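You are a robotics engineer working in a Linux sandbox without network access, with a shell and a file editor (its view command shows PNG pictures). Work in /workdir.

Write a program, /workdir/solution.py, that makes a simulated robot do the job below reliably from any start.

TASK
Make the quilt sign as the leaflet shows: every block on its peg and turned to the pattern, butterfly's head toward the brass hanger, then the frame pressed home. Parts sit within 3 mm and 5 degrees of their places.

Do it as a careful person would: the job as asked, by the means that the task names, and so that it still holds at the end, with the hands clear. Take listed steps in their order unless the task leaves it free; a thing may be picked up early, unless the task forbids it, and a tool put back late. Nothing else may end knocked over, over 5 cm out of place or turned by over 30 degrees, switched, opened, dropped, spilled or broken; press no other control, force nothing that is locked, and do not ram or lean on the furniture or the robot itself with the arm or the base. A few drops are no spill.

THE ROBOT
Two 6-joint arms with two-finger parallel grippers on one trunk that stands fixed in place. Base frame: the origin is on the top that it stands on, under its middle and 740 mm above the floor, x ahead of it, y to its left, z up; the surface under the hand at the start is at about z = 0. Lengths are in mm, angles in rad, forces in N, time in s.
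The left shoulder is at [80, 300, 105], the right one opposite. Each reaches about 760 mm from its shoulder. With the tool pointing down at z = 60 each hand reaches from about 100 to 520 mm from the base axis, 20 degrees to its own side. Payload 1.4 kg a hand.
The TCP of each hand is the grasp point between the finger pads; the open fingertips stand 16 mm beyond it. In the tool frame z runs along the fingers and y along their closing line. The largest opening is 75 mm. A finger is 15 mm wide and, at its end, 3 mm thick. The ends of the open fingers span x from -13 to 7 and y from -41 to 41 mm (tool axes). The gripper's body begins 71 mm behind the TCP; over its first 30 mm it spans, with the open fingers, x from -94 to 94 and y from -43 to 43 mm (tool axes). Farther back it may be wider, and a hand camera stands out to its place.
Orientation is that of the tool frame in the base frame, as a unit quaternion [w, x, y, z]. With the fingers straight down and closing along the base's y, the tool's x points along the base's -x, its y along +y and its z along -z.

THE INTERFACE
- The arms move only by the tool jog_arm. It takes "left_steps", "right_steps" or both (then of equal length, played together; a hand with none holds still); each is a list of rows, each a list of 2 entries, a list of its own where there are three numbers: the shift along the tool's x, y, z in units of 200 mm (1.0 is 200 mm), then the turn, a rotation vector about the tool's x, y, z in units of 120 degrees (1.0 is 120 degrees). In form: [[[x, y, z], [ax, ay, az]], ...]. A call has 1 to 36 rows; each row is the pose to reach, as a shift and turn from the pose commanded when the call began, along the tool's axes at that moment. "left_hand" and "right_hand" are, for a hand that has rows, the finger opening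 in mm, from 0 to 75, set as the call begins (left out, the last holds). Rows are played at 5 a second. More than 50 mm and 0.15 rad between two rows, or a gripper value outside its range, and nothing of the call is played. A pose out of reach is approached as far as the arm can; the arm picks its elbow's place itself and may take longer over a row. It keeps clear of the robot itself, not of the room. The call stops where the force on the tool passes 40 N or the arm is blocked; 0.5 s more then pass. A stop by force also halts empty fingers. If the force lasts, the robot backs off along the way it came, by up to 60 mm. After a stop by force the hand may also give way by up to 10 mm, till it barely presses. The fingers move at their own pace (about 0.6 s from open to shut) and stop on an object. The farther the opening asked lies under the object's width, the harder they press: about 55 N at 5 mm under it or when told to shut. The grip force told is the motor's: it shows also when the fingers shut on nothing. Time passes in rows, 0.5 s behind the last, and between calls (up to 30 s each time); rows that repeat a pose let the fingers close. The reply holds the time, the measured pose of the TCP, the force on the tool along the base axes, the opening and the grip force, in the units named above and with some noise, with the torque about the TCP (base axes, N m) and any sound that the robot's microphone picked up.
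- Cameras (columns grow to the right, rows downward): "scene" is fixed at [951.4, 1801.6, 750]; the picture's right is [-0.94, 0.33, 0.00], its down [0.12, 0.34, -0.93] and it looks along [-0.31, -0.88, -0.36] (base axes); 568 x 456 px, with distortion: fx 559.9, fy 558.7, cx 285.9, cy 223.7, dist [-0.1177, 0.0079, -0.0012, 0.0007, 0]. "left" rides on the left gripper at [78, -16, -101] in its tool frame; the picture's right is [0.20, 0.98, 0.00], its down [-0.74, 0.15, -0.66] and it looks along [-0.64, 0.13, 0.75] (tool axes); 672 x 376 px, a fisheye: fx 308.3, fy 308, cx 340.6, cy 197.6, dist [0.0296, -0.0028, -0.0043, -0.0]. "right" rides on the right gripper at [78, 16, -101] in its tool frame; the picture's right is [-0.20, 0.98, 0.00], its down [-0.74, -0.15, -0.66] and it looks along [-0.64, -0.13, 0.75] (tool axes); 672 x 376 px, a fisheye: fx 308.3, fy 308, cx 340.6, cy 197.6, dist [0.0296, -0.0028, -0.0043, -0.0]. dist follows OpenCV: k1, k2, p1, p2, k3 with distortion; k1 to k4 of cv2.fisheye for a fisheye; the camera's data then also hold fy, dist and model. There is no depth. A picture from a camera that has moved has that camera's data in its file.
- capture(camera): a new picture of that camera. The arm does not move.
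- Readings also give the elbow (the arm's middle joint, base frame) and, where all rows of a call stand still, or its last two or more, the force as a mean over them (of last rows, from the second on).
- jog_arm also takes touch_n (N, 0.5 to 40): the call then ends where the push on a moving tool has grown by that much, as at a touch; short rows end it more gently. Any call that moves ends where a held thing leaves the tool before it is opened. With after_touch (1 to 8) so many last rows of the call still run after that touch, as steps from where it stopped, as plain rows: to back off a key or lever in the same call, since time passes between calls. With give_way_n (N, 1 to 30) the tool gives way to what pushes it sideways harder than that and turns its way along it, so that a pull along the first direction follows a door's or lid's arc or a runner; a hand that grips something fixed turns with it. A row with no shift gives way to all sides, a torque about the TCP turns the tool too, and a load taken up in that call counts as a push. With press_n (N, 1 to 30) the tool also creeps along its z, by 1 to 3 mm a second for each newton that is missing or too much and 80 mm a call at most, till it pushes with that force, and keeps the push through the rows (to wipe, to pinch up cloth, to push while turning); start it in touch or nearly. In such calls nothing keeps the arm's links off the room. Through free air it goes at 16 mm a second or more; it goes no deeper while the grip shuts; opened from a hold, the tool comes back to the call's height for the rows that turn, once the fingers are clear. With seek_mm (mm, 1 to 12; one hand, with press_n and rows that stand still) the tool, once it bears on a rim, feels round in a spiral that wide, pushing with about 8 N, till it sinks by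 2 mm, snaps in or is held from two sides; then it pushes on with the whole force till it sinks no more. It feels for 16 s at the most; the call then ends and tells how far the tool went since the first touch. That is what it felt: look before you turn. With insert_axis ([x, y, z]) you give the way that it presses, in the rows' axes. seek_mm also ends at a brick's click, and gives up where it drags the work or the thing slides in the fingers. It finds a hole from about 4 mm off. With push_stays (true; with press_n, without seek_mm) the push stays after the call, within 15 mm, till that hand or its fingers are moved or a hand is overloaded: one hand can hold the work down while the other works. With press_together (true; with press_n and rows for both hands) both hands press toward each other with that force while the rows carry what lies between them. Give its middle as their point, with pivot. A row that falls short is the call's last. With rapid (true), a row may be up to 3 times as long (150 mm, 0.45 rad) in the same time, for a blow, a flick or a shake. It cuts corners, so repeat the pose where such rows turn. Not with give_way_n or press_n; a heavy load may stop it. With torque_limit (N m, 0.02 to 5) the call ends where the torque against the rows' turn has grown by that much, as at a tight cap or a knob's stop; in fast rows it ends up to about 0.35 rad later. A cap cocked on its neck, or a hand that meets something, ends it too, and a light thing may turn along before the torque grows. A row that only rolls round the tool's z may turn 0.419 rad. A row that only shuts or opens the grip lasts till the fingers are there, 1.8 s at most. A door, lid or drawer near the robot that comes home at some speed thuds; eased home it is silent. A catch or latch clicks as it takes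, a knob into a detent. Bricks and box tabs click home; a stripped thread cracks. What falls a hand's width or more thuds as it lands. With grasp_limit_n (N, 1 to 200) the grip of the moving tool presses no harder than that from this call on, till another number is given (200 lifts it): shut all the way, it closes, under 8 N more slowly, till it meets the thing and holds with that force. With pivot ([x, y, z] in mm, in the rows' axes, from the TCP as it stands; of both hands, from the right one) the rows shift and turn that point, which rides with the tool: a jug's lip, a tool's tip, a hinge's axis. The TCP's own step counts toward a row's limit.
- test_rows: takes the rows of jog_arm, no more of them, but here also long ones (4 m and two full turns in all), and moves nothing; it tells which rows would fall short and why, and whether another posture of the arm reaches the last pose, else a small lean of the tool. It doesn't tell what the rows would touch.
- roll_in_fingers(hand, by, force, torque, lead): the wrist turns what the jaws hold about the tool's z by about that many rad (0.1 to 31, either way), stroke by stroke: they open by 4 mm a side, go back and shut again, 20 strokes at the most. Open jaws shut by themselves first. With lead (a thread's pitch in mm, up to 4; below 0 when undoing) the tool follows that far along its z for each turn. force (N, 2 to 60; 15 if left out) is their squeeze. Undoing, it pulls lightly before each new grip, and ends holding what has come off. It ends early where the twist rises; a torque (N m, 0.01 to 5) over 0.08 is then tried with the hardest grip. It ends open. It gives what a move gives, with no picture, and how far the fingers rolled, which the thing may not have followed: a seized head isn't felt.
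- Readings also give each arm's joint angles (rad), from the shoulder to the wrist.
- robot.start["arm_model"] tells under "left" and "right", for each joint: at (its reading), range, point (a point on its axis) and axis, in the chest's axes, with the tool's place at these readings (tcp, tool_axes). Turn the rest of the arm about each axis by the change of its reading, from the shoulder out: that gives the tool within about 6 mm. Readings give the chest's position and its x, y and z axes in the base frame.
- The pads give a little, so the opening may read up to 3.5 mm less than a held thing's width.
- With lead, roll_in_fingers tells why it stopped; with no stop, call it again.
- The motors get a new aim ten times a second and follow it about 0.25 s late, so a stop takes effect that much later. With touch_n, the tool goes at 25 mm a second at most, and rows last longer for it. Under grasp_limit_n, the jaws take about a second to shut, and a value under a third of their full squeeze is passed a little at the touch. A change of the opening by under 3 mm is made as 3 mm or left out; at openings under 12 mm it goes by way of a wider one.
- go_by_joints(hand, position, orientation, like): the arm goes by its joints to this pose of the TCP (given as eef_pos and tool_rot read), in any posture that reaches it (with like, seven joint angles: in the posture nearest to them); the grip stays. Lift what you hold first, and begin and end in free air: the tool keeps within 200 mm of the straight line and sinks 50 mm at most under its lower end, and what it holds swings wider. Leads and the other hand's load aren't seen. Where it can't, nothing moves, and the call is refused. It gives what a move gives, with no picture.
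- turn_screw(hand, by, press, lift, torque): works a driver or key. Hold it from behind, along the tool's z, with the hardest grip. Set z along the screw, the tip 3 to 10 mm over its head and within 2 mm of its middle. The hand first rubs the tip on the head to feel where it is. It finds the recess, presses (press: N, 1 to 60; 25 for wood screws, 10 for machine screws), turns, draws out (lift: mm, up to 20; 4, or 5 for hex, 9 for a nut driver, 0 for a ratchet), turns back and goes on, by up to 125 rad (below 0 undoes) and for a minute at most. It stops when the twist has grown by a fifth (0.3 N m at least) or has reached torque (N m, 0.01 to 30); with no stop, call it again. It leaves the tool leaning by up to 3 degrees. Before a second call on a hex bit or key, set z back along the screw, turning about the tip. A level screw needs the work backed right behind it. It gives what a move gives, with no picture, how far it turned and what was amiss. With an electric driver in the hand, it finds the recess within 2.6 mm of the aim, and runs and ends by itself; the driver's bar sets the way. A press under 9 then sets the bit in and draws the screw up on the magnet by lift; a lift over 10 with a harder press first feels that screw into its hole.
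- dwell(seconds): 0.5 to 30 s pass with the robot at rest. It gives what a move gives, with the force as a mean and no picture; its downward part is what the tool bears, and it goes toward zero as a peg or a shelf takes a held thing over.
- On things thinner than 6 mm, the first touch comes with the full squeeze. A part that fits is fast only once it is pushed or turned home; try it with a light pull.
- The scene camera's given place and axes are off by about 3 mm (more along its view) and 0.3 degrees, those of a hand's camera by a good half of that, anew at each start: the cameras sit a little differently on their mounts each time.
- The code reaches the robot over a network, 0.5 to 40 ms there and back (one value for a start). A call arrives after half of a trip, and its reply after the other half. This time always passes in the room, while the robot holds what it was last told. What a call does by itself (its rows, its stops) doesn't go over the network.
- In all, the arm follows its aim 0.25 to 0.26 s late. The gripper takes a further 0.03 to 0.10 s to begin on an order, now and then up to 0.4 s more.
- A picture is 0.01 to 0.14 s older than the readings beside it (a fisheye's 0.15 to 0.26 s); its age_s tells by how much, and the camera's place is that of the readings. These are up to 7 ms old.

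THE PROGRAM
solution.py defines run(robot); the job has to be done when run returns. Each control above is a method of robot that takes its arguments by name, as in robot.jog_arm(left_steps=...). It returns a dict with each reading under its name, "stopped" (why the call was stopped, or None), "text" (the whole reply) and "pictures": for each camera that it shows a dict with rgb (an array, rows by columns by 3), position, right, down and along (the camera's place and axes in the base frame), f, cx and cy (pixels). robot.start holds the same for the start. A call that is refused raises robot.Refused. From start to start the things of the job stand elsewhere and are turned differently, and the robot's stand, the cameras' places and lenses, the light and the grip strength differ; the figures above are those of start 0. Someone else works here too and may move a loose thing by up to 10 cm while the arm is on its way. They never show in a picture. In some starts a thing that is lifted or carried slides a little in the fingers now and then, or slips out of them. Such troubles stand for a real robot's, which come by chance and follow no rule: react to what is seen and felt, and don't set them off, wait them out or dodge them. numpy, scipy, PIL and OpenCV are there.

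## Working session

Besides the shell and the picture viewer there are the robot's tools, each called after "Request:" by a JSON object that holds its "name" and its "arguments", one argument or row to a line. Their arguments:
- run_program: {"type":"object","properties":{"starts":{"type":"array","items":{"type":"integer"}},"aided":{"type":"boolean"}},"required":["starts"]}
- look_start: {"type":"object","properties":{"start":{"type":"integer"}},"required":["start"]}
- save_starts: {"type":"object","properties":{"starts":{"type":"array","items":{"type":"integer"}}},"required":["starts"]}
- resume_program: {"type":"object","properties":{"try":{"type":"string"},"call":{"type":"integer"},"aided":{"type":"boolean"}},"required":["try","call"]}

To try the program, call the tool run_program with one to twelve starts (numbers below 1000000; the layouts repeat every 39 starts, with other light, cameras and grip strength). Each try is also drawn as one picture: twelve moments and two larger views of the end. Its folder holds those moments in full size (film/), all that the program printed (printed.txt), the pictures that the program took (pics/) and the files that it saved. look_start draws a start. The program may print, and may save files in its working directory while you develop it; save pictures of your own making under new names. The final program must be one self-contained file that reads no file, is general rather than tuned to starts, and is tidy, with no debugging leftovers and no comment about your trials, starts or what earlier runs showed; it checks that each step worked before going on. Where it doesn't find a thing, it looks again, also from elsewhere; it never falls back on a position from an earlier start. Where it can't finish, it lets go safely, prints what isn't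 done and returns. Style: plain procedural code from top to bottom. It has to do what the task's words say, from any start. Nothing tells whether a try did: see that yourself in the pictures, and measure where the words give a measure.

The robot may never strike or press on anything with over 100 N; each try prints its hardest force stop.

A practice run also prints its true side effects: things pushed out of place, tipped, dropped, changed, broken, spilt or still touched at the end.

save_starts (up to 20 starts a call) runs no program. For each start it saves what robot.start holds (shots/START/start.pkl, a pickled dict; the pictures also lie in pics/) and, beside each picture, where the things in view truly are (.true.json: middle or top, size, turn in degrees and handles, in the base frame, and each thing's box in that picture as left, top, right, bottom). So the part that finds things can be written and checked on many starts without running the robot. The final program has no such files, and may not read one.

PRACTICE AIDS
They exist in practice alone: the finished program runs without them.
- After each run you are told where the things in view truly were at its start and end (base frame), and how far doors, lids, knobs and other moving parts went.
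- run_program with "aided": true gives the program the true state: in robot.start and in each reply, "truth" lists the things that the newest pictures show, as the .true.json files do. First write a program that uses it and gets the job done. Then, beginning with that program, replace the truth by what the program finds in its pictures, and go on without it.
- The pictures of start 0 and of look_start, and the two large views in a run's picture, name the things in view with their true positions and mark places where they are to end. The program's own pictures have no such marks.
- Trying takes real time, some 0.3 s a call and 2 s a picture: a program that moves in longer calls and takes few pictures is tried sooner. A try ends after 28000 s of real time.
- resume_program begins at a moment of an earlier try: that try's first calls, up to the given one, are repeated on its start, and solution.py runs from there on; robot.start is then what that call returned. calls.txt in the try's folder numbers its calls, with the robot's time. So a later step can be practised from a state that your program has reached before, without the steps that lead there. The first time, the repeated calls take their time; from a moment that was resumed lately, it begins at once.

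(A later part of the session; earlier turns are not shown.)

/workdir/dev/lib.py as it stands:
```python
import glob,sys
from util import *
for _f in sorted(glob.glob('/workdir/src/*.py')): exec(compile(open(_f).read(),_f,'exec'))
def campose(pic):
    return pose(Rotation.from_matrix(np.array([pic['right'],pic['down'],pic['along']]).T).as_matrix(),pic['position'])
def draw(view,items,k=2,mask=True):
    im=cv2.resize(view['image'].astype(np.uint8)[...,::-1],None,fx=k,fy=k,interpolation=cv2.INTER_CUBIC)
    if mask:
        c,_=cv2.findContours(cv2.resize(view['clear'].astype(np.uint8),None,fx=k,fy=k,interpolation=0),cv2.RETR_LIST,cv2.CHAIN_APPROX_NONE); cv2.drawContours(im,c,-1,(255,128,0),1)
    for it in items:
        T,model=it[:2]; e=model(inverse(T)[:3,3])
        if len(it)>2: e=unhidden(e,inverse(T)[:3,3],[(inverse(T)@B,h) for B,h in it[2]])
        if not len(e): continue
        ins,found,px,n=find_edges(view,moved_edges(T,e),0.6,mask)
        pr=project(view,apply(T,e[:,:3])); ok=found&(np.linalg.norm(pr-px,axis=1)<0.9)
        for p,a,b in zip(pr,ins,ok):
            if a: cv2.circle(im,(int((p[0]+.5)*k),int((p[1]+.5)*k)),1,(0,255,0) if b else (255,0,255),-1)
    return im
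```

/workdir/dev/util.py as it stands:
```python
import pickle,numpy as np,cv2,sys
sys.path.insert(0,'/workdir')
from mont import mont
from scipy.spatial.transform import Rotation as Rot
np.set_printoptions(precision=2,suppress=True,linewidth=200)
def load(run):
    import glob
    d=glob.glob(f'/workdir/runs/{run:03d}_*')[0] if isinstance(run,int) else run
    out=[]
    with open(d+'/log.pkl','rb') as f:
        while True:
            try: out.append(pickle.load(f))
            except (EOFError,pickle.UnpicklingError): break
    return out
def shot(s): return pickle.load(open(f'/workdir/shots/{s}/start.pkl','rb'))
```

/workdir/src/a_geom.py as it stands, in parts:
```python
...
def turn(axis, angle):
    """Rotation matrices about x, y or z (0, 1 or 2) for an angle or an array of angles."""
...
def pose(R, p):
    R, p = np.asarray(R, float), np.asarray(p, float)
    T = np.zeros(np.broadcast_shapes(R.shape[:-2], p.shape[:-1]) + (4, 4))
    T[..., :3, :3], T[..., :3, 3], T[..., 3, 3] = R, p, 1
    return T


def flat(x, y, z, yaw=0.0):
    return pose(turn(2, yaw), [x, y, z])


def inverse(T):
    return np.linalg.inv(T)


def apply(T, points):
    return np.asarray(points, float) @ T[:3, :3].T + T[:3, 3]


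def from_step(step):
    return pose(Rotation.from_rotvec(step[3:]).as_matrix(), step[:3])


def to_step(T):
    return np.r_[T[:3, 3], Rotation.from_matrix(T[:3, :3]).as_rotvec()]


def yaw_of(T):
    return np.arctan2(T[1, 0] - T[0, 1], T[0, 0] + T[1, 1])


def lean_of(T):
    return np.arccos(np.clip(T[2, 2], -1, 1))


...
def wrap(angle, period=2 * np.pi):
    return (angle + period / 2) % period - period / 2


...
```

```bash
cd /workdir/dev; cat > t_arm.py <<'E'
from lib import *
from scipy.optimize import least_squares
out,ims=pickle.load(open('bf.pkl','rb'))
def chain(h,q,d=np.zeros(6),extra=None):
    s=SIDE[h]; q=q+d; fr=[]
    T=pose(turn(2,-s*q[0]),[60,300*s,104.9]); fr.append(T)
    T=T@pose(turn(1,q[1]),[20,0,0]); fr.append(T)
    T=T@pose(turn(1,q[2]-QUARTER),[0,0,264]); fr.append(T)
    T=T@pose(turn(1,q[3]-QUARTER),[245,0,60]); fr.append(T)
    T=T@pose(turn(0,s*(q[4]-QUARTER)),[0,0,-74]); fr.append(T)
    T=T@pose(turn(2,s*q[5])@np.diag([-1.,1,-1]),[0,0,0]); fr.append(T)
    fr.append(T@flat(44,0,166.25))
    return fr
def grav(h,q):
    fr=chain(h,q); s=SIDE[h]
    ms=[(1.5,(fr[1][:3,3]+fr[2][:3,3])/2,1),(1.0,(fr[2][:3,3]+fr[3][:3,3])/2,2),(0.4,fr[3][:3,3],3),(0.4,fr[4][:3,3],4),(1.0,apply(fr[6],[0,0,-100]),5)]
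    ax=[-s*fr[0][:3,2],fr[1][:3,1],fr[2][:3,1],fr[3][:3,1],s*fr[4][:3,0],-s*fr[5][:3,2]]
    return np.array([sum(np.cross(p-fr[j][:3,3],[0,0,-9.81*m])@ax[j] for m,p,l in ms if l>=j)/1000 for j in range(6)])
def data(s,h):
    D=[]
    for o in out:
        if o['s']==s and o['h']==h and o['board'] and o['board']['count']>110 and o['board']['share']>0.9:
            k=round(wrap(yaw_of(o['B'])-yaw_of(o['C']@o['board']['pose']))/QUARTER)
            P=o['board']['pose']@flat(0,0,0,k*QUARTER)
            D.append((o['q'],P,o['B'],o['M'],o['k'],o))
    return D
if __name__=='__main__':
  for s in (0,39,6,12,13):
    for h in HANDS:
        D=data(s,h); G=[grav(h,d[0]) for d in D]
        def res(x,mode):
            r=[]
            for (q,P,B,M,k,o),g in zip(D,G):
                d=x[:6]+(np.r_[0,x[6:10],0]*g if mode>=1 else 0)
                C=chain(h,q,d)[-1]@M@(from_step(x[10:16]) if mode>=2 else np.eye(4))
                if mode>=3: C=from_step(x[16:22])@C
                e=to_step(inverse(B)@C@P); r+=list(e[:3])+list(e[3:]*200)
            return np.r_[r,x[:10]*5,x[10:13]*0.3,x[13:16]*100,x[16:19]*0.1,x[19:22]*30]
        for mode in (0,1,2,3):
            z=least_squares(res,np.zeros(22),args=(mode,),x_scale=np.r_[[.01]*10,1,1,1,.01,.01,.01,1,1,1,.01,.01,.01]); r=z.fun[:6*len(D)].reshape(-1,6)
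            print(s,h[0],len(D),mode,'rms',np.sqrt((r[:,:3]**2).mean(0)),np.degrees(np.sqrt((r[:,3:]**2).mean(0))/200),'off',np.degrees(z.x[:6]).round(1),('flex',np.degrees(z.x[6:10])) if mode else '',(z.x[10:13],np.degrees(z.x[13:16])) if mode>1 else '',(z.x[16:19],np.degrees(z.x[19:])) if mode>2 else '')
E
python3 t_arm.py | sed 's/array//g' | cut -c1-260
```

```text
0 l 13 0 rms [2.82 2.1  1.6 ] [0.31 0.34 0.41] off [ 1.8 -2.2  1.8 -3.   0.8 -0.8]   
0 l 13 1 rms [2.71 2.06 0.74] [0.36 0.36 0.41] off [ 1.8 -2.9  3.5 -2.8  0.7 -0.8] ('flex', ([ 0.14, -0.31,  0.75,  0.64]))  
0 l 13 2 rms [2.51 1.97 0.68] [0.22 0.28 0.34] off [ 1.8 -3.2  4.5 -3.4  0.4 -0.8] ('flex', ([ 0.18, -0.42,  1.22,  2.5 ])) (([-0.64,  1.09, -2.06]), ([0.47, 0.38, 0.39])) 
0 l 13 3 rms [0.95 0.53 0.17] [0.09 0.1  0.21] off [ 0.9 -0.2  0.3 -3.2  0.3 -2.3] ('flex', ([ 0.03, -0.02,  0.34,  0.97])) (([ 0.03, -0.01, -0.83]), ([0.06, 0.01, 0.01])) (([-6.07, -2.75, -1.4 ]), ([ 0.18, -0.52,  1.04]))
0 r 10 0 rms [1.11 2.05 1.33] [0.14 0.17 0.23] off [ 0.6  1.3 -0.9  1.   3.2  0.9]   
0 r 10 1 rms [0.59 1.99 1.1 ] [0.18 0.15 0.24] off [ 0.6  1.9 -1.9  1.1  3.2  0.9] ('flex', ([-0.06,  0.16,  0.37, -0.46]))  
0 r 10 2 rms [0.58 1.8  1.14] [0.15 0.17 0.23] off [ 0.7  2.1 -2.   2.2  3.2  1. ] ('flex', ([-0.07, -0.02,  0.88, -0.36])) (([-0.36, -3.69,  2.52]), ([-0.07, -0.02,  0.01])) 
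0 r 10 3 rms [0.42 0.86 0.43] [0.04 0.1  0.15] off [-0.1 -1.2  0.2  0.8  2.4  1.1] ('flex', ([0.07, 0.2 , 0.53, 0.44])) (([-0.36, -1.15,  0.24]), ([ 0.12, -0.09, -0.05])) (([ 4.24,  4.69, -3.69]), ([-0.37, -0.88,  0.99]))
39 l 13 0 rms [2.61 2.08 1.64] [0.36 0.38 0.41] off [ 1.8 -2.1  1.6 -2.8  0.8 -0.7]   
39 l 13 1 rms [2.54 2.   0.79] [0.41 0.41 0.41] off [ 1.7 -2.9  2.3 -2.7  0.7 -0.7] ('flex', ([ 0.16, -0.13,  0.57,  0.36]))  
39 l 13 2 rms [2.41 1.8  0.71] [0.22 0.33 0.32] off [ 1.7 -3.4  3.2 -3.2  0.4 -0.7] ('flex', ([ 0.21, -0.22,  1.13,  2.42])) (([-0.77,  1.  , -1.48]), ([0.58, 0.45, 0.46])) 
39 l 13 3 rms [0.91 0.43 0.26] [0.12 0.09 0.18] off [ 0.8 -0.5 -0.8 -2.7  0.2 -2.3] ('flex', ([0.07, 0.15, 0.28, 0.78])) (([-0.14,  0.46, -0.65]), ([0.16, 0.06, 0.08])) (([-5.68, -2.95, -3.32]), ([ 0.24, -0.63,  0.97]))
39 r 10 0 rms [1.06 1.77 1.06] [0.16 0.16 0.23] off [ 0.6  1.4 -1.   1.   3.2  0.9]   
39 r 10 1 rms [0.67 1.76 1.06] [0.18 0.15 0.24] off [ 0.6  1.5 -0.1  1.1  3.2  1. ] ('flex', ([-0.01, -0.16,  0.58, -0.28]))  
39 r 10 2 rms [0.65 1.66 1.07] [0.15 0.18 0.23] off [0.6 1.7 0.  1.8 3.2 1. ] ('flex', ([-0.02, -0.33,  0.93, -0.26])) (([-0.37, -2.44,  1.26]), ([-0.11, -0.  ,  0.03])) 
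39 r 10 3 rms [0.61 0.71 0.43] [0.03 0.1  0.14] off [-0.1 -1.   2.   0.2  2.3  1.1] ('flex', ([ 0.1 , -0.08,  0.63,  0.55])) (([-0.38, -0.46, -0.56]), ([ 0.07, -0.08, -0.04])) (([ 4.2 ,  3.62, -1.3 ]), ([-0.27, -0.96,  0.94]))
6 l 12 0 rms [2.09 1.72 1.34] [0.28 0.33 0.33] off [-1.   0.8 -0.2  1.2 -0.7 -1.1]   
6 l 12 1 rms [2.1  1.45 1.25] [0.26 0.29 0.3 ] off [-1.   0.7 -2.4  1.3 -0.7 -1.1] ('flex', ([ 0.01,  0.38,  0.25, -0.47]))  
6 l 12 2 rms [1.92 1.05 1.13] [0.23 0.23 0.29] off [-1.   0.6 -1.7  0.9 -0.6 -1.1] ('flex', ([0.02, 0.3 , 0.33, 0.66])) (([-0.05,  0.66, -1.44]), ([ 0.36, -0.16, -0.13])) 
6 l 12 3 rms [0.85 0.81 0.37] [0.09 0.08 0.17] off [-1.1  0.2  0.4  1.7 -1.3 -0.5] ('flex', ([ 0.02, -0.06,  0.63,  0.88])) (([ 0.06,  0.45, -1.59]), ([ 0.33, -0.03, -0.02])) (([ 5.11,  2.19, -7.27]), ([ 0.16, -1.09, -0.83]))
6 r 13 0 rms [1.82 1.43 1.27] [0.42 0.3  0.23] off [-0.8  0.4  0.   0.9  0.4  3.6]   
6 r 13 1 rms [1.89 1.1  1.12] [0.29 0.25 0.22] off [-0.8  0.1 -2.6  1.   0.5  3.6] ('flex', ([0.04, 0.48, 0.35, 0.47]))  
6 r 13 2 rms [1.63 0.88 1.05] [0.18 0.23 0.19] off [-0.8  0.2 -0.7  1.   0.6  3.6] ('flex', ([0.04, 0.12, 0.34, 0.14])) (([ 0.19, -0.13, -0.73]), ([-0.16,  0.28,  0.23])) 
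6 r 13 3 rms [0.64 0.72 0.53] [0.09 0.14 0.15] off [-0.9 -0.1  1.2  0.7  0.1  4. ] ('flex', ([ 0.05, -0.  ,  0.94,  1.13])) (([-0.29, -1.78,  0.02]), ([0.09, 0.11, 0.13])) (([ 3.96, -0.96,  1.26]), ([-0.05, -0.88,  0.69]))
12 l 11 0 rms [1.3  1.99 1.14] [0.38 0.25 0.3 ] off [-1.7  0.5  0.2  1.  -2.3  1.4]   
12 l 11 1 rms [1.53 1.53 0.93] [0.25 0.18 0.28] off [-1.7 -0.5 -1.6  1.  -2.2  1.4] ('flex', ([ 0.11,  0.31,  0.49, -0.17]))  
12 l 11 2 rms [1.34 1.02 0.86] [0.19 0.17 0.23] off [-1.8 -0.5 -1.4  1.2 -2.2  1.2] ('flex', ([0.1 , 0.23, 0.95, 0.46])) (([-1.08, -1.06,  0.36]), ([ 0.3 , -0.12, -0.01])) 
12 l 11 3 rms [0.43 0.81 0.35] [0.1  0.1  0.13] off [-1.8 -0.3  0.5  1.7 -2.8  1.8] ('flex', ([ 0.04, -0.09,  0.99,  0.96])) (([-0.21, -0.46, -0.38]), ([0.32, 0.05, 0.06])) (([ 4.29,  2.6 , -6.92]), ([ 0.28, -0.85, -0.65]))
12 r 13 0 rms [3.5  2.55 2.22] [0.29 0.24 0.48] off [ 2.5 -2.9  2.6 -4.3  0.9  0.8]   
12 r 13 1 rms [3.27 2.66 0.83] [0.33 0.3  0.47] off [ 2.6 -4.2  2.6 -4.3  0.9  0.9] ('flex', ([0.18, 0.02, 0.2 , 0.51]))  
12 r 13 2 rms [3.14 2.64 0.72] [0.32 0.21 0.46] off [ 2.5 -4.6  3.  -5.   1.   0.9] ('flex', ([0.21, 0.04, 0.65, 1.81])) (([ 0.33,  1.62, -2.29]), ([ 0.63, -0.01, -0.03])) 
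12 r 13 3 rms [0.75 0.82 0.35] [0.1  0.09 0.15] off [ 1.8 -0.9  1.4 -4.   0.8 -1. ] ('flex', ([ 0.06, -0.25,  0.8 ,  1.09])) (([ 0.07,  0.36, -0.92]), ([0.39, 0.09, 0.07])) (([-8.67,  3.46, -1.21]), ([ 0.06, -0.43, -1.5 ]))
13 l 11 0 rms [1.67 1.72 1.13] [0.35 0.23 0.33] off [-1.7  0.6  0.3  0.9 -2.3 -1.6]   
13 l 11 1 rms [1.79 1.45 0.94] [0.18 0.17 0.3 ] off [-1.6 -0.5 -1.4  0.9 -2.2 -1.6] ('flex', ([0.12, 0.29, 0.14, 0.44]))  
13 l 11 2 rms [1.62 1.12 0.87] [0.18 0.17 0.23] off [-1.8 -0.1 -0.6  1.4 -2.1 -1.7] ('flex', ([0.08, 0.07, 0.76, 0.23])) (([-0.97, -1.63,  0.73]), ([-0.08, -0.21, -0.09])) 
13 l 11 3 rms [0.56 0.88 0.48] [0.11 0.11 0.14] off [-1.7 -0.5  1.   2.  -2.7 -1. ] ('flex', ([ 0.06, -0.17,  0.73,  0.89])) (([-0.07, -0.62, -0.34]), ([-0.03, -0.  ,  0.01])) (([ 4.96,  1.84, -7.82]), ([ 0.15, -0.85, -0.8 ]))
13 r 13 0 rms [0.86 0.93 0.65] [0.2  0.18 0.14] off [ 0.3 -0.3  0.4 -0.4  0.6  0.2]   
13 r 13 1 rms [0.71 0.88 0.49] [0.15 0.12 0.14] off [ 0.3 -0.7  0.6 -0.3  0.6  0.2] ('flex', ([ 0.05, -0.03,  0.32,  0.47]))  
13 r 13 2 rms [0.72 0.8  0.47] [0.14 0.12 0.14] off [ 0.3 -0.6  0.4 -0.1  0.6  0.2] ('flex', ([ 0.05, -0.03,  0.68,  0.99])) (([-0.16, -0.87, -0.01]), ([0.16, 0.  , 0.01])) 
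13 r 13 3 rms [0.65 0.67 0.22] [0.09 0.06 0.13] off [-0.1 -0.4 -0.3  0.2  0.4 -0. ] ('flex', ([0.04, 0.07, 0.72, 0.99])) (([-0.25, -0.44, -0.49]), ([ 0.16, -0.  ,  0.01])) (([ 0.25,  0.99, -3.01]), ([-0.07, -0.48,  0.08]))
```

```bash
cd /workdir/dev; cat > t_arm2.py <<'E'
from t_arm import *
sets=[(s,h) for s in (0,6,12,13) for h in HANDS]
DD={k:data(*k) for k in sets}; GG={k:[grav(k[1],d[0]) for d in DD[k]] for k in sets}
FL=np.radians([0,0.05,0.0,0.7,0.9,0])
def models(name,h,q,g,x):
    s=SIDE[h]; Bs=flat(60,300*s,0); F=lambda d:chain(h,q,d)[-1]
    fl=FL*g
    if name=='ATB': return Bs@from_step(x[:6]*[100,100,100,1,1,1])@inverse(Bs)@F(fl)@from_step(x[6:12]*[100,100,100,1,1,1])
    if name=='off+shift': return flat(*(x[6:9]*100))@F(x[:6]+fl)
    if name=='off+shift+tilt': return Bs@from_step(np.r_[x[6:9]*100,x[9:11],0])@inverse(Bs)@F(x[:6]+fl)
    if name=='off+tool': return F(x[:6]+fl)@flat(*(x[6:9]*100))
    if name=='off+gain': return F(x[:6]+fl+x[6:12]*(q-[0,.8,1.3,1.2,1.57,0]))
    if name=='off+gain+shift': return flat(*(x[12:15]*100))@F(x[:6]+fl+x[6:12]*(q-[0,.8,1.3,1.2,1.57,0]))
    if name=='off+sin': return F(x[:6]+fl+x[6:12]*np.sin(q)+x[12:18]*np.cos(q))
    if name=='scaled':
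        T=F(x[:6]+fl); T0=F(0*fl); T[:3,3]=T0[:3,3]+(1+x[6]*10)*(T[:3,3]-T0[:3,3]); return T
    if name=='off+shift+tool': return flat(*(x[6:9]*100))@F(x[:6]+fl)@flat(*(x[9:12]*100))
for name,n in (('ATB',12),('off+shift',9),('off+shift+tilt',11),('off+tool',9),('off+gain',12),('off+gain+shift',15),('off+sin',18),('scaled',7),('off+shift+tool',12)):
    A=[]
    for k in sets:
        def res(x):
            r=[]
            for (q,P,B,M,_,o),g in zip(DD[k],GG[k]):
                e=to_step(inverse(B)@models(name,k[1],q,g,x)@M@P); r+=list(e[:3])+list(e[3:]*200)
            return np.r_[r,x*5]
        z=least_squares(res,np.zeros(n),x_scale=.01); A.append(z.fun[:-n].reshape(-1,6))
        if name in('off+gain','off+shift','off+gain+shift'): print('   ',k,np.degrees(z.x[:6]).round(1),z.x[6:]*100)
    r=np.vstack(A); print(name,np.sqrt((r[:,:3]**2).mean(0)),np.degrees(np.sqrt((r[:,3:]**2).mean(0))/200))
E
python3 t_arm2.py
```

```text
ATB [3.55 2.06 2.42] [0.45 0.62 0.3 ]
    (0, 'left') [ 0.  -0.8 -0.6 -2.1  0.7 -2.2] [-12.28  -2.34  -3.32]
    (0, 'right') [ 1.  -1.2 -0.8  3.   3.2  1.2] [  6.8    7.02 -11.31]
    (6, 'left') [-0.3 -0.7  0.6  1.5 -0.7 -0.6] [ 6.94 -0.62 -1.91]
    (6, 'right') [ 0.  -0.8  1.3  0.7  0.4  4.3] [ 6.76 -0.51  1.36]
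    (12, 'left') [-1.  -0.6  0.8  1.1 -2.3  1.8] [ 5.86  0.52 -0.78]
    (12, 'right') [ 0.4 -1.2 -0.3 -3.4  0.8 -0.9] [-16.54   2.08  -2.43]
    (13, 'left') [-0.9 -0.7 -0.1  2.1 -2.3 -1. ] [ 7.07  0.93 -5.94]
    (13, 'right') [ 0.2 -0.9 -0.1  0.5  0.6  0.2] [ 0.25  1.19 -3.46]
off+shift [1.09 1.15 1.07] [0.27 0.23 0.19]
off+shift+tilt [0.98 1.08 0.49] [0.17 0.18 0.15]
off+tool [1.91 1.63 1.3 ] [0.27 0.28 0.3 ]
    (0, 'left') [ 1.1 -1.8  2.  -2.8  0.7 -0.8] [ 1.69  1.4  -0.54 -0.12 -0.82  0.24]
    (0, 'right') [ 2.2  0.4 -1.1  1.1  3.3  0.8] [-2.61 -2.34 -0.56  0.9  -2.1  -0.28]
    (6, 'left') [-0.5  0.1 -0.3  1.4 -0.8 -1. ] [-1.01 -0.95 -0.18 -0.48 -2.82  0.05]
    (6, 'right') [-0.2  0.1 -0.2  1.3  0.5  3.7] [-1.24  0.1   0.37 -1.84 -0.18 -0.03]
    (12, 'left') [-1.1 -0.3  0.3  1.1 -2.2  1.4] [-1.11 -1.16 -2.15 -1.74 -1.97  0.02]
    (12, 'right') [ 1.8 -2.3  2.5 -4.2  0.9  0.9] [ 1.66  2.94  1.05  1.08 -3.93  0.15]
    (13, 'left') [-1.  -0.1  0.5  1.  -2.2 -1.5] [-1.15 -0.67 -1.78 -0.66 -0.89  0.04]
    (13, 'right') [ 0.5 -0.7  0.4 -0.2  0.6  0.3] [-0.48 -0.04  0.14  0.42 -2.33  0.07]
off+gain [1.53 1.56 0.93] [0.26 0.24 0.35]
    (0, 'left') [ 0.2 -0.6  0.  -3.   0.6 -2.3] [ -0.49  -0.24   0.15   0.83  -0.98   0.11 -13.18  -2.03   0.56]
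    (0, 'right') [ 1.8 -0.5 -1.7  2.8  3.3  0.9] [-1.71 -1.7  -0.86  0.48 -2.01 -0.28  3.2   3.54 -9.14]
    (6, 'left') [ 0.  -0.3  0.2  1.5 -0.9 -0.5] [-0.63  0.33  0.56  0.11 -2.7   0.05  6.31  0.59 -2.04]
    (6, 'right') [ 0.7 -0.1 -0.3  1.8  0.4  4.5] [-1.11  1.08  0.83 -1.01 -0.36 -0.    6.33 -2.49 -3.02]
    (12, 'left') [-0.6 -0.5 -0.2  2.1 -2.2  1.8] [-0.83  0.21 -1.02 -1.62 -1.64 -0.02  4.9   0.77 -5.16]
    (12, 'right') [ 0.8 -0.9 -0.4 -3.8  0.8 -0.8] [ -0.7   -0.63   0.03   0.09  -3.05   0.1  -18.     0.41  -0.52]
    (13, 'left') [-0.4 -0.4  0.4  1.6 -2.2 -1. ] [-0.78  1.06 -0.37 -0.36 -0.46  0.    6.63  0.82 -3.88]
    (13, 'right') [ 0.4 -0.6 -0.2  0.3  0.6  0.2] [-0.5  -0.13  0.12  0.08 -2.24  0.06 -0.53  0.17 -2.36]
off+gain+shift [0.89 0.95 0.88] [0.21 0.2  0.19]
off+sin [1.37 1.29 0.74] [0.25 0.21 0.33]
scaled [2.08 1.8  1.15] [0.26 0.28 0.32]
off+shift+tool [0.86 0.83 0.98] [0.26 0.23 0.19]
```

```bash
cd /workdir/dev; cat > t_arm3.py <<'E'
from t_arm import *
sets=[(s,h) for s in (0,6,12,13) for h in HANDS]
DD={k:data(*k) for k in sets}; GG={k:[grav(k[1],d[0]) for d in DD[k]] for k in sets}
QH=np.array([0,0.44,1.31,1.41,1.57,0])
print(np.mean([g for k in sets for g in GG[k]],0),np.std([g for k in sets for g in GG[k]],0))
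def model(h,q,g,x,fl):
    s=SIDE[h]; Bs=flat(60,300*s,0); F=lambda q,d:chain(h,q,d)[-1]
    sh=F(QH,0*QH)[:3,3]-F(QH,x[:6])[:3,3]
    return Bs@from_step(np.r_[x[6:9]*100+sh,x[9:11],0])@inverse(Bs)@F(q,x[:6]+np.r_[0,fl[:4],0]*g+np.r_[0,fl[4:7],0,0])@from_step(np.r_[fl[7:10]*100,fl[10]*s,fl[11],0]*[1,s,1,1,1,1])
for tilt_w in (5,3000):
  def res(X):
    r=[];fl=X[:12]
    for i,k in enumerate(sets):
        x=X[12+11*i:23+11*i]
        for (q,P,B,M,_,o),g in zip(DD[k],GG[k]):
            e=to_step(inverse(B)@model(k[1],q,g,x,fl)@M@P); r+=list(e[:3])+list(e[3:]*200)
    return np.r_[r,X*np.r_[[5]*7,[20]*3,20,20,([20]*6+[25]*3+[tilt_w]*2)*8]]
  z=least_squares(res,np.zeros(100),x_scale=.01,max_nfev=6); r=z.fun[:-100].reshape(-1,6)
  print(np.sqrt((r[:,:3]**2).mean(0)),np.degrees(np.sqrt((r[:,3:]**2).mean(0))/200)); print('flex',np.degrees(z.x[:7]),z.x[7:10]*100,np.degrees(z.x[10:12]))
  for i,k in enumerate(sets):
    x=z.x[12+11*i:23+11*i]; print(k,np.degrees(x[:6]).round(1),x[6:9]*100,np.degrees(x[9:]))
E
time python3 t_arm3.py
```

```text
[ 0.    7.39  5.5  -0.16 -0.   -0.  ] [0.   1.97 0.23 0.23 0.22 0.  ]
[0.74 0.87 0.43] [0.15 0.13 0.15]
flex [ 0.05 -0.02  0.68  0.96 -0.06  0.35 -0.32] [ 1.04 -0.24  0.1 ] [0.07 0.18]
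(0, 'left') [-0.2 -0.3 -0.3 -2.5  0.3 -2.4] [0.35 1.79 0.1 ] [ 0.17 -0.56]
(0, 'right') [ 0.6 -0.5  0.2  1.7  2.6  0.9] [-0.08  2.79 -0.73] [-0.09 -0.92]
(6, 'left') [-0.4 -0.1 -0.1  2.2 -1.3 -0.6] [ 1.07 -0.76 -1.34] [ 0.2  -1.03]
(6, 'right') [-0.2 -0.1  1.3  0.5 -0.1  4. ] [ 0.59  1.26 -1.12] [-0.05 -0.97]
(12, 'left') [-1.2 -0.4  0.3  1.6 -2.8  1.8] [-0.21 -1.49  0.13] [ 0.29 -0.81]
(12, 'right') [ 0.2 -0.6 -0.5 -3.4  0.6 -1. ] [-0.27  0.95  1.53] [ 0.04 -0.49]
(13, 'left') [-0.9 -0.5 -0.4  2.4 -2.8 -1. ] [ 0.1  -0.24 -0.58] [ 0.33 -0.78]
(13, 'right') [ 0.  -0.4 -0.1  0.4  0.4 -0. ] [-0.59 -0.05  0.92] [-0.03 -0.48]
[0.83 0.92 0.92] [0.24 0.2  0.19]
flex [ 0.1   0.11  0.49  0.98 -1.17  0.14 -0.38] [ 0.99 -0.41 -0.01] [0.11 0.21]
(0, 'left') [-0.   0.  -0.6 -2.5  0.7 -2.3] [ 0.95  1.16 -0.42] [ 0.01 -0.01]
(0, 'right') [ 0.7 -0.7 -0.8  2.8  3.3  0.9] [-2.56  3.7  -0.61] [-0.   -0.01]
(6, 'left') [-0.3 -0.1  0.2  1.6 -0.7 -0.6] [ 0.38 -0.94 -0.25] [ 0.01 -0.01]
(6, 'right') [-0.2 -0.1  1.3  0.2  0.5  4.1] [0.27 1.32 0.28] [-0.   -0.01]
(12, 'left') [-1.1  0.1  0.8  0.6 -2.2  1.8] [-0.03 -1.23 -0.33] [ 0.   -0.01]
(12, 'right') [ 0.3 -0.5 -0.7 -3.4  0.9 -0.9] [0.58 1.52 1.6 ] [-0. -0.]
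(13, 'left') [-0.9  0.   0.1  1.5 -2.2 -1. ] [ 0.37  0.   -1.34] [ 0.01 -0.01]
(13, 'right') [ 0.1 -0.2 -0.4  0.4  0.7  0.1] [0.29 0.58 0.59] [-0. -0.]
real	0m38.958s
user	0m40.060s
sys	0m0.132s
```

```bash
cd /workdir/dev; cat > t_bb.py <<'E'
from lib import *
out,ims=pickle.load(open('bf.pkl','rb'))
R=[]
for o in out:
    if o['board'] and o['board']['count']>130:
        k=round(wrap(yaw_of(o['B'])-yaw_of(o['C']@o['board']['pose']))/QUARTER)
        C=o['B']@inverse(o['board']['pose']@flat(0,0,0,k*QUARTER))
        for f in o['blocks']:
            W=C@f['pose']; t=min([t for t in o['tr'] if 'block' in t['name']],key=lambda t:np.hypot(*(W[:2,3]-t['centre'][:2])))
            top=apply(W,[0,0,20]); e=top-[*t['centre'][:2],20]; ray=(top-C[:3,3]); ray/=np.linalg.norm(ray)
            cov=np.linalg.inv(f['info']+np.eye(6)*1e-6)
            R.append([f['range'],e@ray,np.linalg.norm(e-(e@ray)*ray),e[2],np.degrees(lean_of(W)),np.degrees(wrap(yaw_of(W)-t['yaw']*DEG)),np.sqrt(cov[2,2]),np.degrees(np.sqrt(cov[3,3]+cov[4,4])),o['s'],f['count']])
R=np.array(R)
for lo,hi in ((100,200),(200,250),(250,320),(320,400),(400,700)):
    m=(R[:,0]>lo)&(R[:,0]<=hi); print(lo,hi,m.sum(),'mean',R[m,1:8].mean(0),'sd',R[m,1:8].std(0))
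for s in (0,39,6,12,13):
    m=(R[:,8]==s)&(R[:,0]<300); print(s,m.sum(),(R[m,1]/R[m,0]**2).mean()*1e4,(R[m,1]/R[m,0]**2).std()*1e4)
E
python3 t_bb.py
```

```text
100 200 2 mean [ 0.85  0.56 -0.66  0.45 -0.15  0.37  0.69] sd [1.43 0.15 1.05 0.42 0.2  0.08 0.1 ]
200 250 20 mean [ 1.36  0.37 -1.07  1.63 -0.38  0.63  1.18] sd [2.02 0.2  1.76 2.16 0.45 0.28 1.54]
250 320 61 mean [ 1.79  0.53 -1.13  1.12 -0.02  0.85  0.82] sd [2.01 0.27 1.44 0.79 0.48 0.35 0.73]
320 400 115 mean [ 2.85  0.56 -1.39  1.03 -0.02  1.19  0.69] sd [4.34 0.31 2.26 0.63 0.88 0.46 0.21]
400 700 109 mean [ 1.66  0.58 -0.86  1.23 -0.02  1.84  0.78] sd [13.07  0.36  4.64  0.75  1.11  0.85  0.26]
0 15 0.3869977032050316 0.32752152311092836
39 14 0.23359874386993035 0.31932094931306404
6 9 0.23146855434978086 0.1812021693037502
12 9 0.1492419505746113 0.3741719113082992
13 13 0.09937358559404373 0.2236306890670593
```

```bash
cd /workdir; cat dev/e2.py; grep -c . runs/005_start0/printed.txt; cut -c1-150 runs/005_start0/printed.txt | head -70
```

```text
def run(robot):
    robot=_Log(robot); h='left'
    p=np.array([320,100,90.]); R=tool(-45)
    r=goj(robot,h,p,R); q0=ikq(h,p,R); print(q0,qm(r,h),fkq(h,qm(r,h))[0]-meas(r,h)[0])
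    r=robot.dwell(seconds=1); print(((qm(r,h)-q0)*1000).round(0))
    sg=np.array([1,1,-1,1,1,1.])
    for k in list(range(0,6))+list(range(6,-6,-1))+list(range(-6,1)):
        print(k,end=' '); jq(robot,h,[q0+sg*0.005*k]*2)
    print('dither')
    for t in range(3):
        jq(robot,h,[q0+np.random.randn(6)*0.02]*2)
        jq(robot,h,[q0+sg*np.array([.015,.02,.02,.025,.025,.03])*a for a in (1,1,-.8,-.8,.6,.6,-.45,-.45,.3,.3,-.15,-.15,0,0)])
    r=jog(robot,h,[330,60,130],tool(0))
    r=goj(robot,'right',[300,-90,110],tool(75,45)); robot.capture(camera='right'); robot.capture(camera='left')
    for g in (48,20,0):
        r=jog(robot,h,[330,60,130],tool(0),left_hand=g,hold=5); robot.capture(camera='left')
    robot.capture(camera='right')
    r=jog(robot,h,[330,40,130],tool(-100),left_hand=48); robot.capture(camera='right')
    r=jog(robot,h,[330,40,130],tool(-100),left_hand=0,hold=5); robot.capture(camera='right')
    r=jog(robot,h,[330,60,130],tool(-55),left_hand=48); robot.capture(camera='right')
43
goj t 1.2 p [318.8  98.1  86.9] err [-1.2 -1.9 -3.1] rot [-0.16  0.81  0.59] F [-0.3, 0.5, -1.0] gap 75.0 0.0 q [0.67, 0.4, 0.0, 1.496, 1.255, 1.56, -
[ 0.67  0.39  1.5   1.26  1.57 -0.11] [ 0.67  0.4   1.5   1.25  1.56 -0.1 ] [ 0.14  0.35 -0.13]
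[  1.  11.  -1.   1. -11.   9.]
0 jq 3.6 err mrad [  1.  11.  -1.   1. -11.   9.] pos [-1.5 -2.2 -2.9] F [1.0, -0.3, -0.4] 
1 jq 4.5 err mrad [-1.  6.  4. -4. -7.  4.] pos [-0.58 -0.88 -2.64] F [0.5, -0.3, -0.1] 
2 jq 5.4 err mrad [ -4.   1.   9. -11. -12.  -1.] pos [-0.45 -0.67 -2.29] F [1.3, -0.6, 0.1] 
3 jq 6.3 err mrad [ -7.  -4.  14.  -9. -12.  -4.] pos [-0.42  1.25 -2.04] F [-4.0, 3.9, -2.5] 
4 jq 7.2 err mrad [ -7.  -9.  14. -12. -10.  -7.] pos [ 0.21  0.86 -0.39] F [-1.5, 1.7, -0.5] 
5 jq 8.2 err mrad [-10. -11.  10. -12. -13. -12.] pos [1.14 1.37 0.36] F [-2.6, 3.8, -1.3] 
6 jq 9.1 err mrad [-12. -14.  15. -15. -16. -15.] pos [0.57 1.28 0.51] F [-3.4, 2.0, -0.9] 
5 jq 10.0 err mrad [ -5.  -9.  10. -10. -11. -10.] pos [-0.06  0.47  0.26] F [-3.1, 3.7, -1.4] 
4 jq 10.9 err mrad [-2. -4.  3. -4. -6. -5.] pos [-0.29 -0.14  0.31] F [-0.3, 0.5, -1.0] 
3 jq 11.8 err mrad [-0.  1. -2.  1. -3.  0.] pos [-0.12 -0.35 -0.04] F [-0.2, -1.6, -0.4] 
2 jq 12.7 err mrad [ 5.  6. -7.  6.  2.  5.] pos [-0.75 -1.17 -0.29] F [0.9, -1.2, 0.7] 
1 jq 13.6 err mrad [ 6.  9. -3.  4.  5.  8.] pos [-0.88 -0.68 -1.84] F [0.6, -1.8, 0.6] 
0 jq 14.5 err mrad [ 3. 14. -8.  9.  5.  9.] pos [-0.6  0.1 -2.3] F [2.9, -3.0, 1.0] 
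-1 jq 15.4 err mrad [ 4. 14. -6.  9.  8.  7.] pos [-1.12  0.28 -2.16] F [2.8, -2.2, 0.5] 
-2 jq 16.4 err mrad [  7.  17. -11.  12.  13.  12.] pos [-0.94 -0.44 -2.62] F [3.3, -2.9, 0.5] 
-3 jq 17.3 err mrad [  7.  19. -15.  12.  10.  14.] pos [-0.66 -1.06 -2.18] F [3.0, -1.5, 0.9] 
-4 jq 18.2 err mrad [  5.  20. -14.  14.  15.   8.] pos [-0.08  0.32 -2.45] F [2.7, -1.8, 0.2] 
-5 jq 19.1 err mrad [  3.  18. -12.  13.  11.  12.] pos [-0.59  0.4  -1.91] F [2.9, -2.2, 1.1] 
-6 jq 20.0 err mrad [  7.  20. -14.  18.  16.  10.] pos [-0.9   0.28 -2.08] F [2.0, -3.2, 1.8] 
-5 jq 20.9 err mrad [ 2. 15. -9. 12. 11.  5.] pos [ 0.01  0.6  -1.91] F [0.9, -2.0, -0.6] 
-4 jq 21.8 err mrad [-0. 10. -4.  7.  6.  1.] pos [-0.08  1.12 -1.85] F [0.5, -0.8, 0.8] 
-3 jq 22.7 err mrad [-2.  5.  1.  2.  3. -4.] pos [ 0.14  1.44 -1.48] F [-1.0, 0.5, -1.0] 
-2 jq 23.6 err mrad [-5. -0.  3. -2. -2. -7.] pos [ 0.76  1.16 -0.62] F [-2.3, 2.2, -1.6] 
-1 jq 24.6 err mrad [-1. -5.  8. -8. -4. -8.] pos [-0.02  0.28 -0.06] F [-0.4, 1.1, 0.0] 
0 jq 25.5 err mrad [ -4. -10.  11.  -8.  -9.  -6.] pos [-0.8  0.5  0.5] F [-2.8, 1.9, -1.0] 
dither
jq 26.4 err mrad [-3. -4.  1.  6.  5. -1.] pos [-0.18  2.39  1.02] F [-1.8, 2.4, -0.7] 
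jq 29.7 err mrad [ 1.  7. -6.  1.  5.  2.] pos [ 1.  -0.5 -0.7] F [0.4, -0.5, 0.8] 
jq 30.6 err mrad [ 8. 20.  9. 14.  7.  1.] pos [-5.15  1.86 -7.84] F [-2.9, 1.4, -2.3] 
jq 33.9 err mrad [-1.  2.  0. -3.  2.  1.] pos [ 0.6  0.  -0.2] F [1.0, -0.4, 0.8] 
jq 34.8 err mrad [  3. -11.   9.  -9. -12. -11.] pos [-1.41 -1.77  0.7 ] F [-2.4, 0.8, -0.3] 
jq 38.1 err mrad [-1.  2.  2. -3.  0.  1.] pos [-0.3  0.3 -1.3] F [-1.2, 1.1, -1.1] 
jog t 40.0 p [329.7  59.  131.7] err [-0.3 -1.   1.7] rot [-0.46 -0.46 -0.46] F [-3.6, 2.5, -2.2] gap 75.0 0.2 q [0.656, 0.485, 0.0, 1.19, 1.454, 1.57
goj t 41.4 p [301.6 -91.4 108.2] err [ 1.6 -1.4 -1.8] rot [-0.72  0.67 -0.6 ] F [5.3, 1.0, 2.3] gap 75.0 0.1 q [0.524, -0.216, 0.0, 2.203, 0.552, 1.05
jog t 43.3 p [329.9  59.  131.6] err [-0.1 -1.   1.6] rot [-0.46 -0.46 -0.46] F [-1.3, -0.9, -0.1] gap 48.0 0.0 q [0.654, 0.485, 0.0, 1.19, 1.454, 1.5
jog t 45.2 p [329.9  58.9 131.6] err [-0.1 -1.1  1.6] rot [-0.46 -0.46 -0.46] F [-2.6, 1.0, -1.3] gap 20.0 0.2 q [0.656, 0.485, 0.0, 1.19, 1.454, 1.57
jog t 47.1 p [330.   59.  131.6] err [ 0.  -1.   1.6] rot [-0.46 -0.46 -0.46] F [-0.5, -1.0, -0.7] gap 0.0 42.1 q [0.654, 0.485, 0.0, 1.19, 1.454, 1.5
jog t 50.5 p [331.3  41.6 124.8] err [ 1.3  1.6 -5.2] rot [0.53 0.44 0.83] F [5.2, -6.3, 2.6] gap 48.2 0.0 q [0.852, 0.532, 0.0, 1.15, 1.471, 1.571, -
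jog t 52.4 p [331.2  41.5 124.7] err [ 1.2  1.5 -5.3] rot [0.61 0.52 0.51] F [1.3, -1.4, -1.2] gap 0.0 40.5 q [0.852, 0.534, 0.0, 1.148, 1.473, 1.571,
jog t 54.3 p [330.2  58.9 130. ] err [ 0.2 -1.1  0. ] rot [ 0.2  -0.11 -0.79] F [5.1, -3.9, 3.0] gap 47.7 0.2 q [0.756, 0.541, 0.0, 1.115, 1.485, 1.57
```

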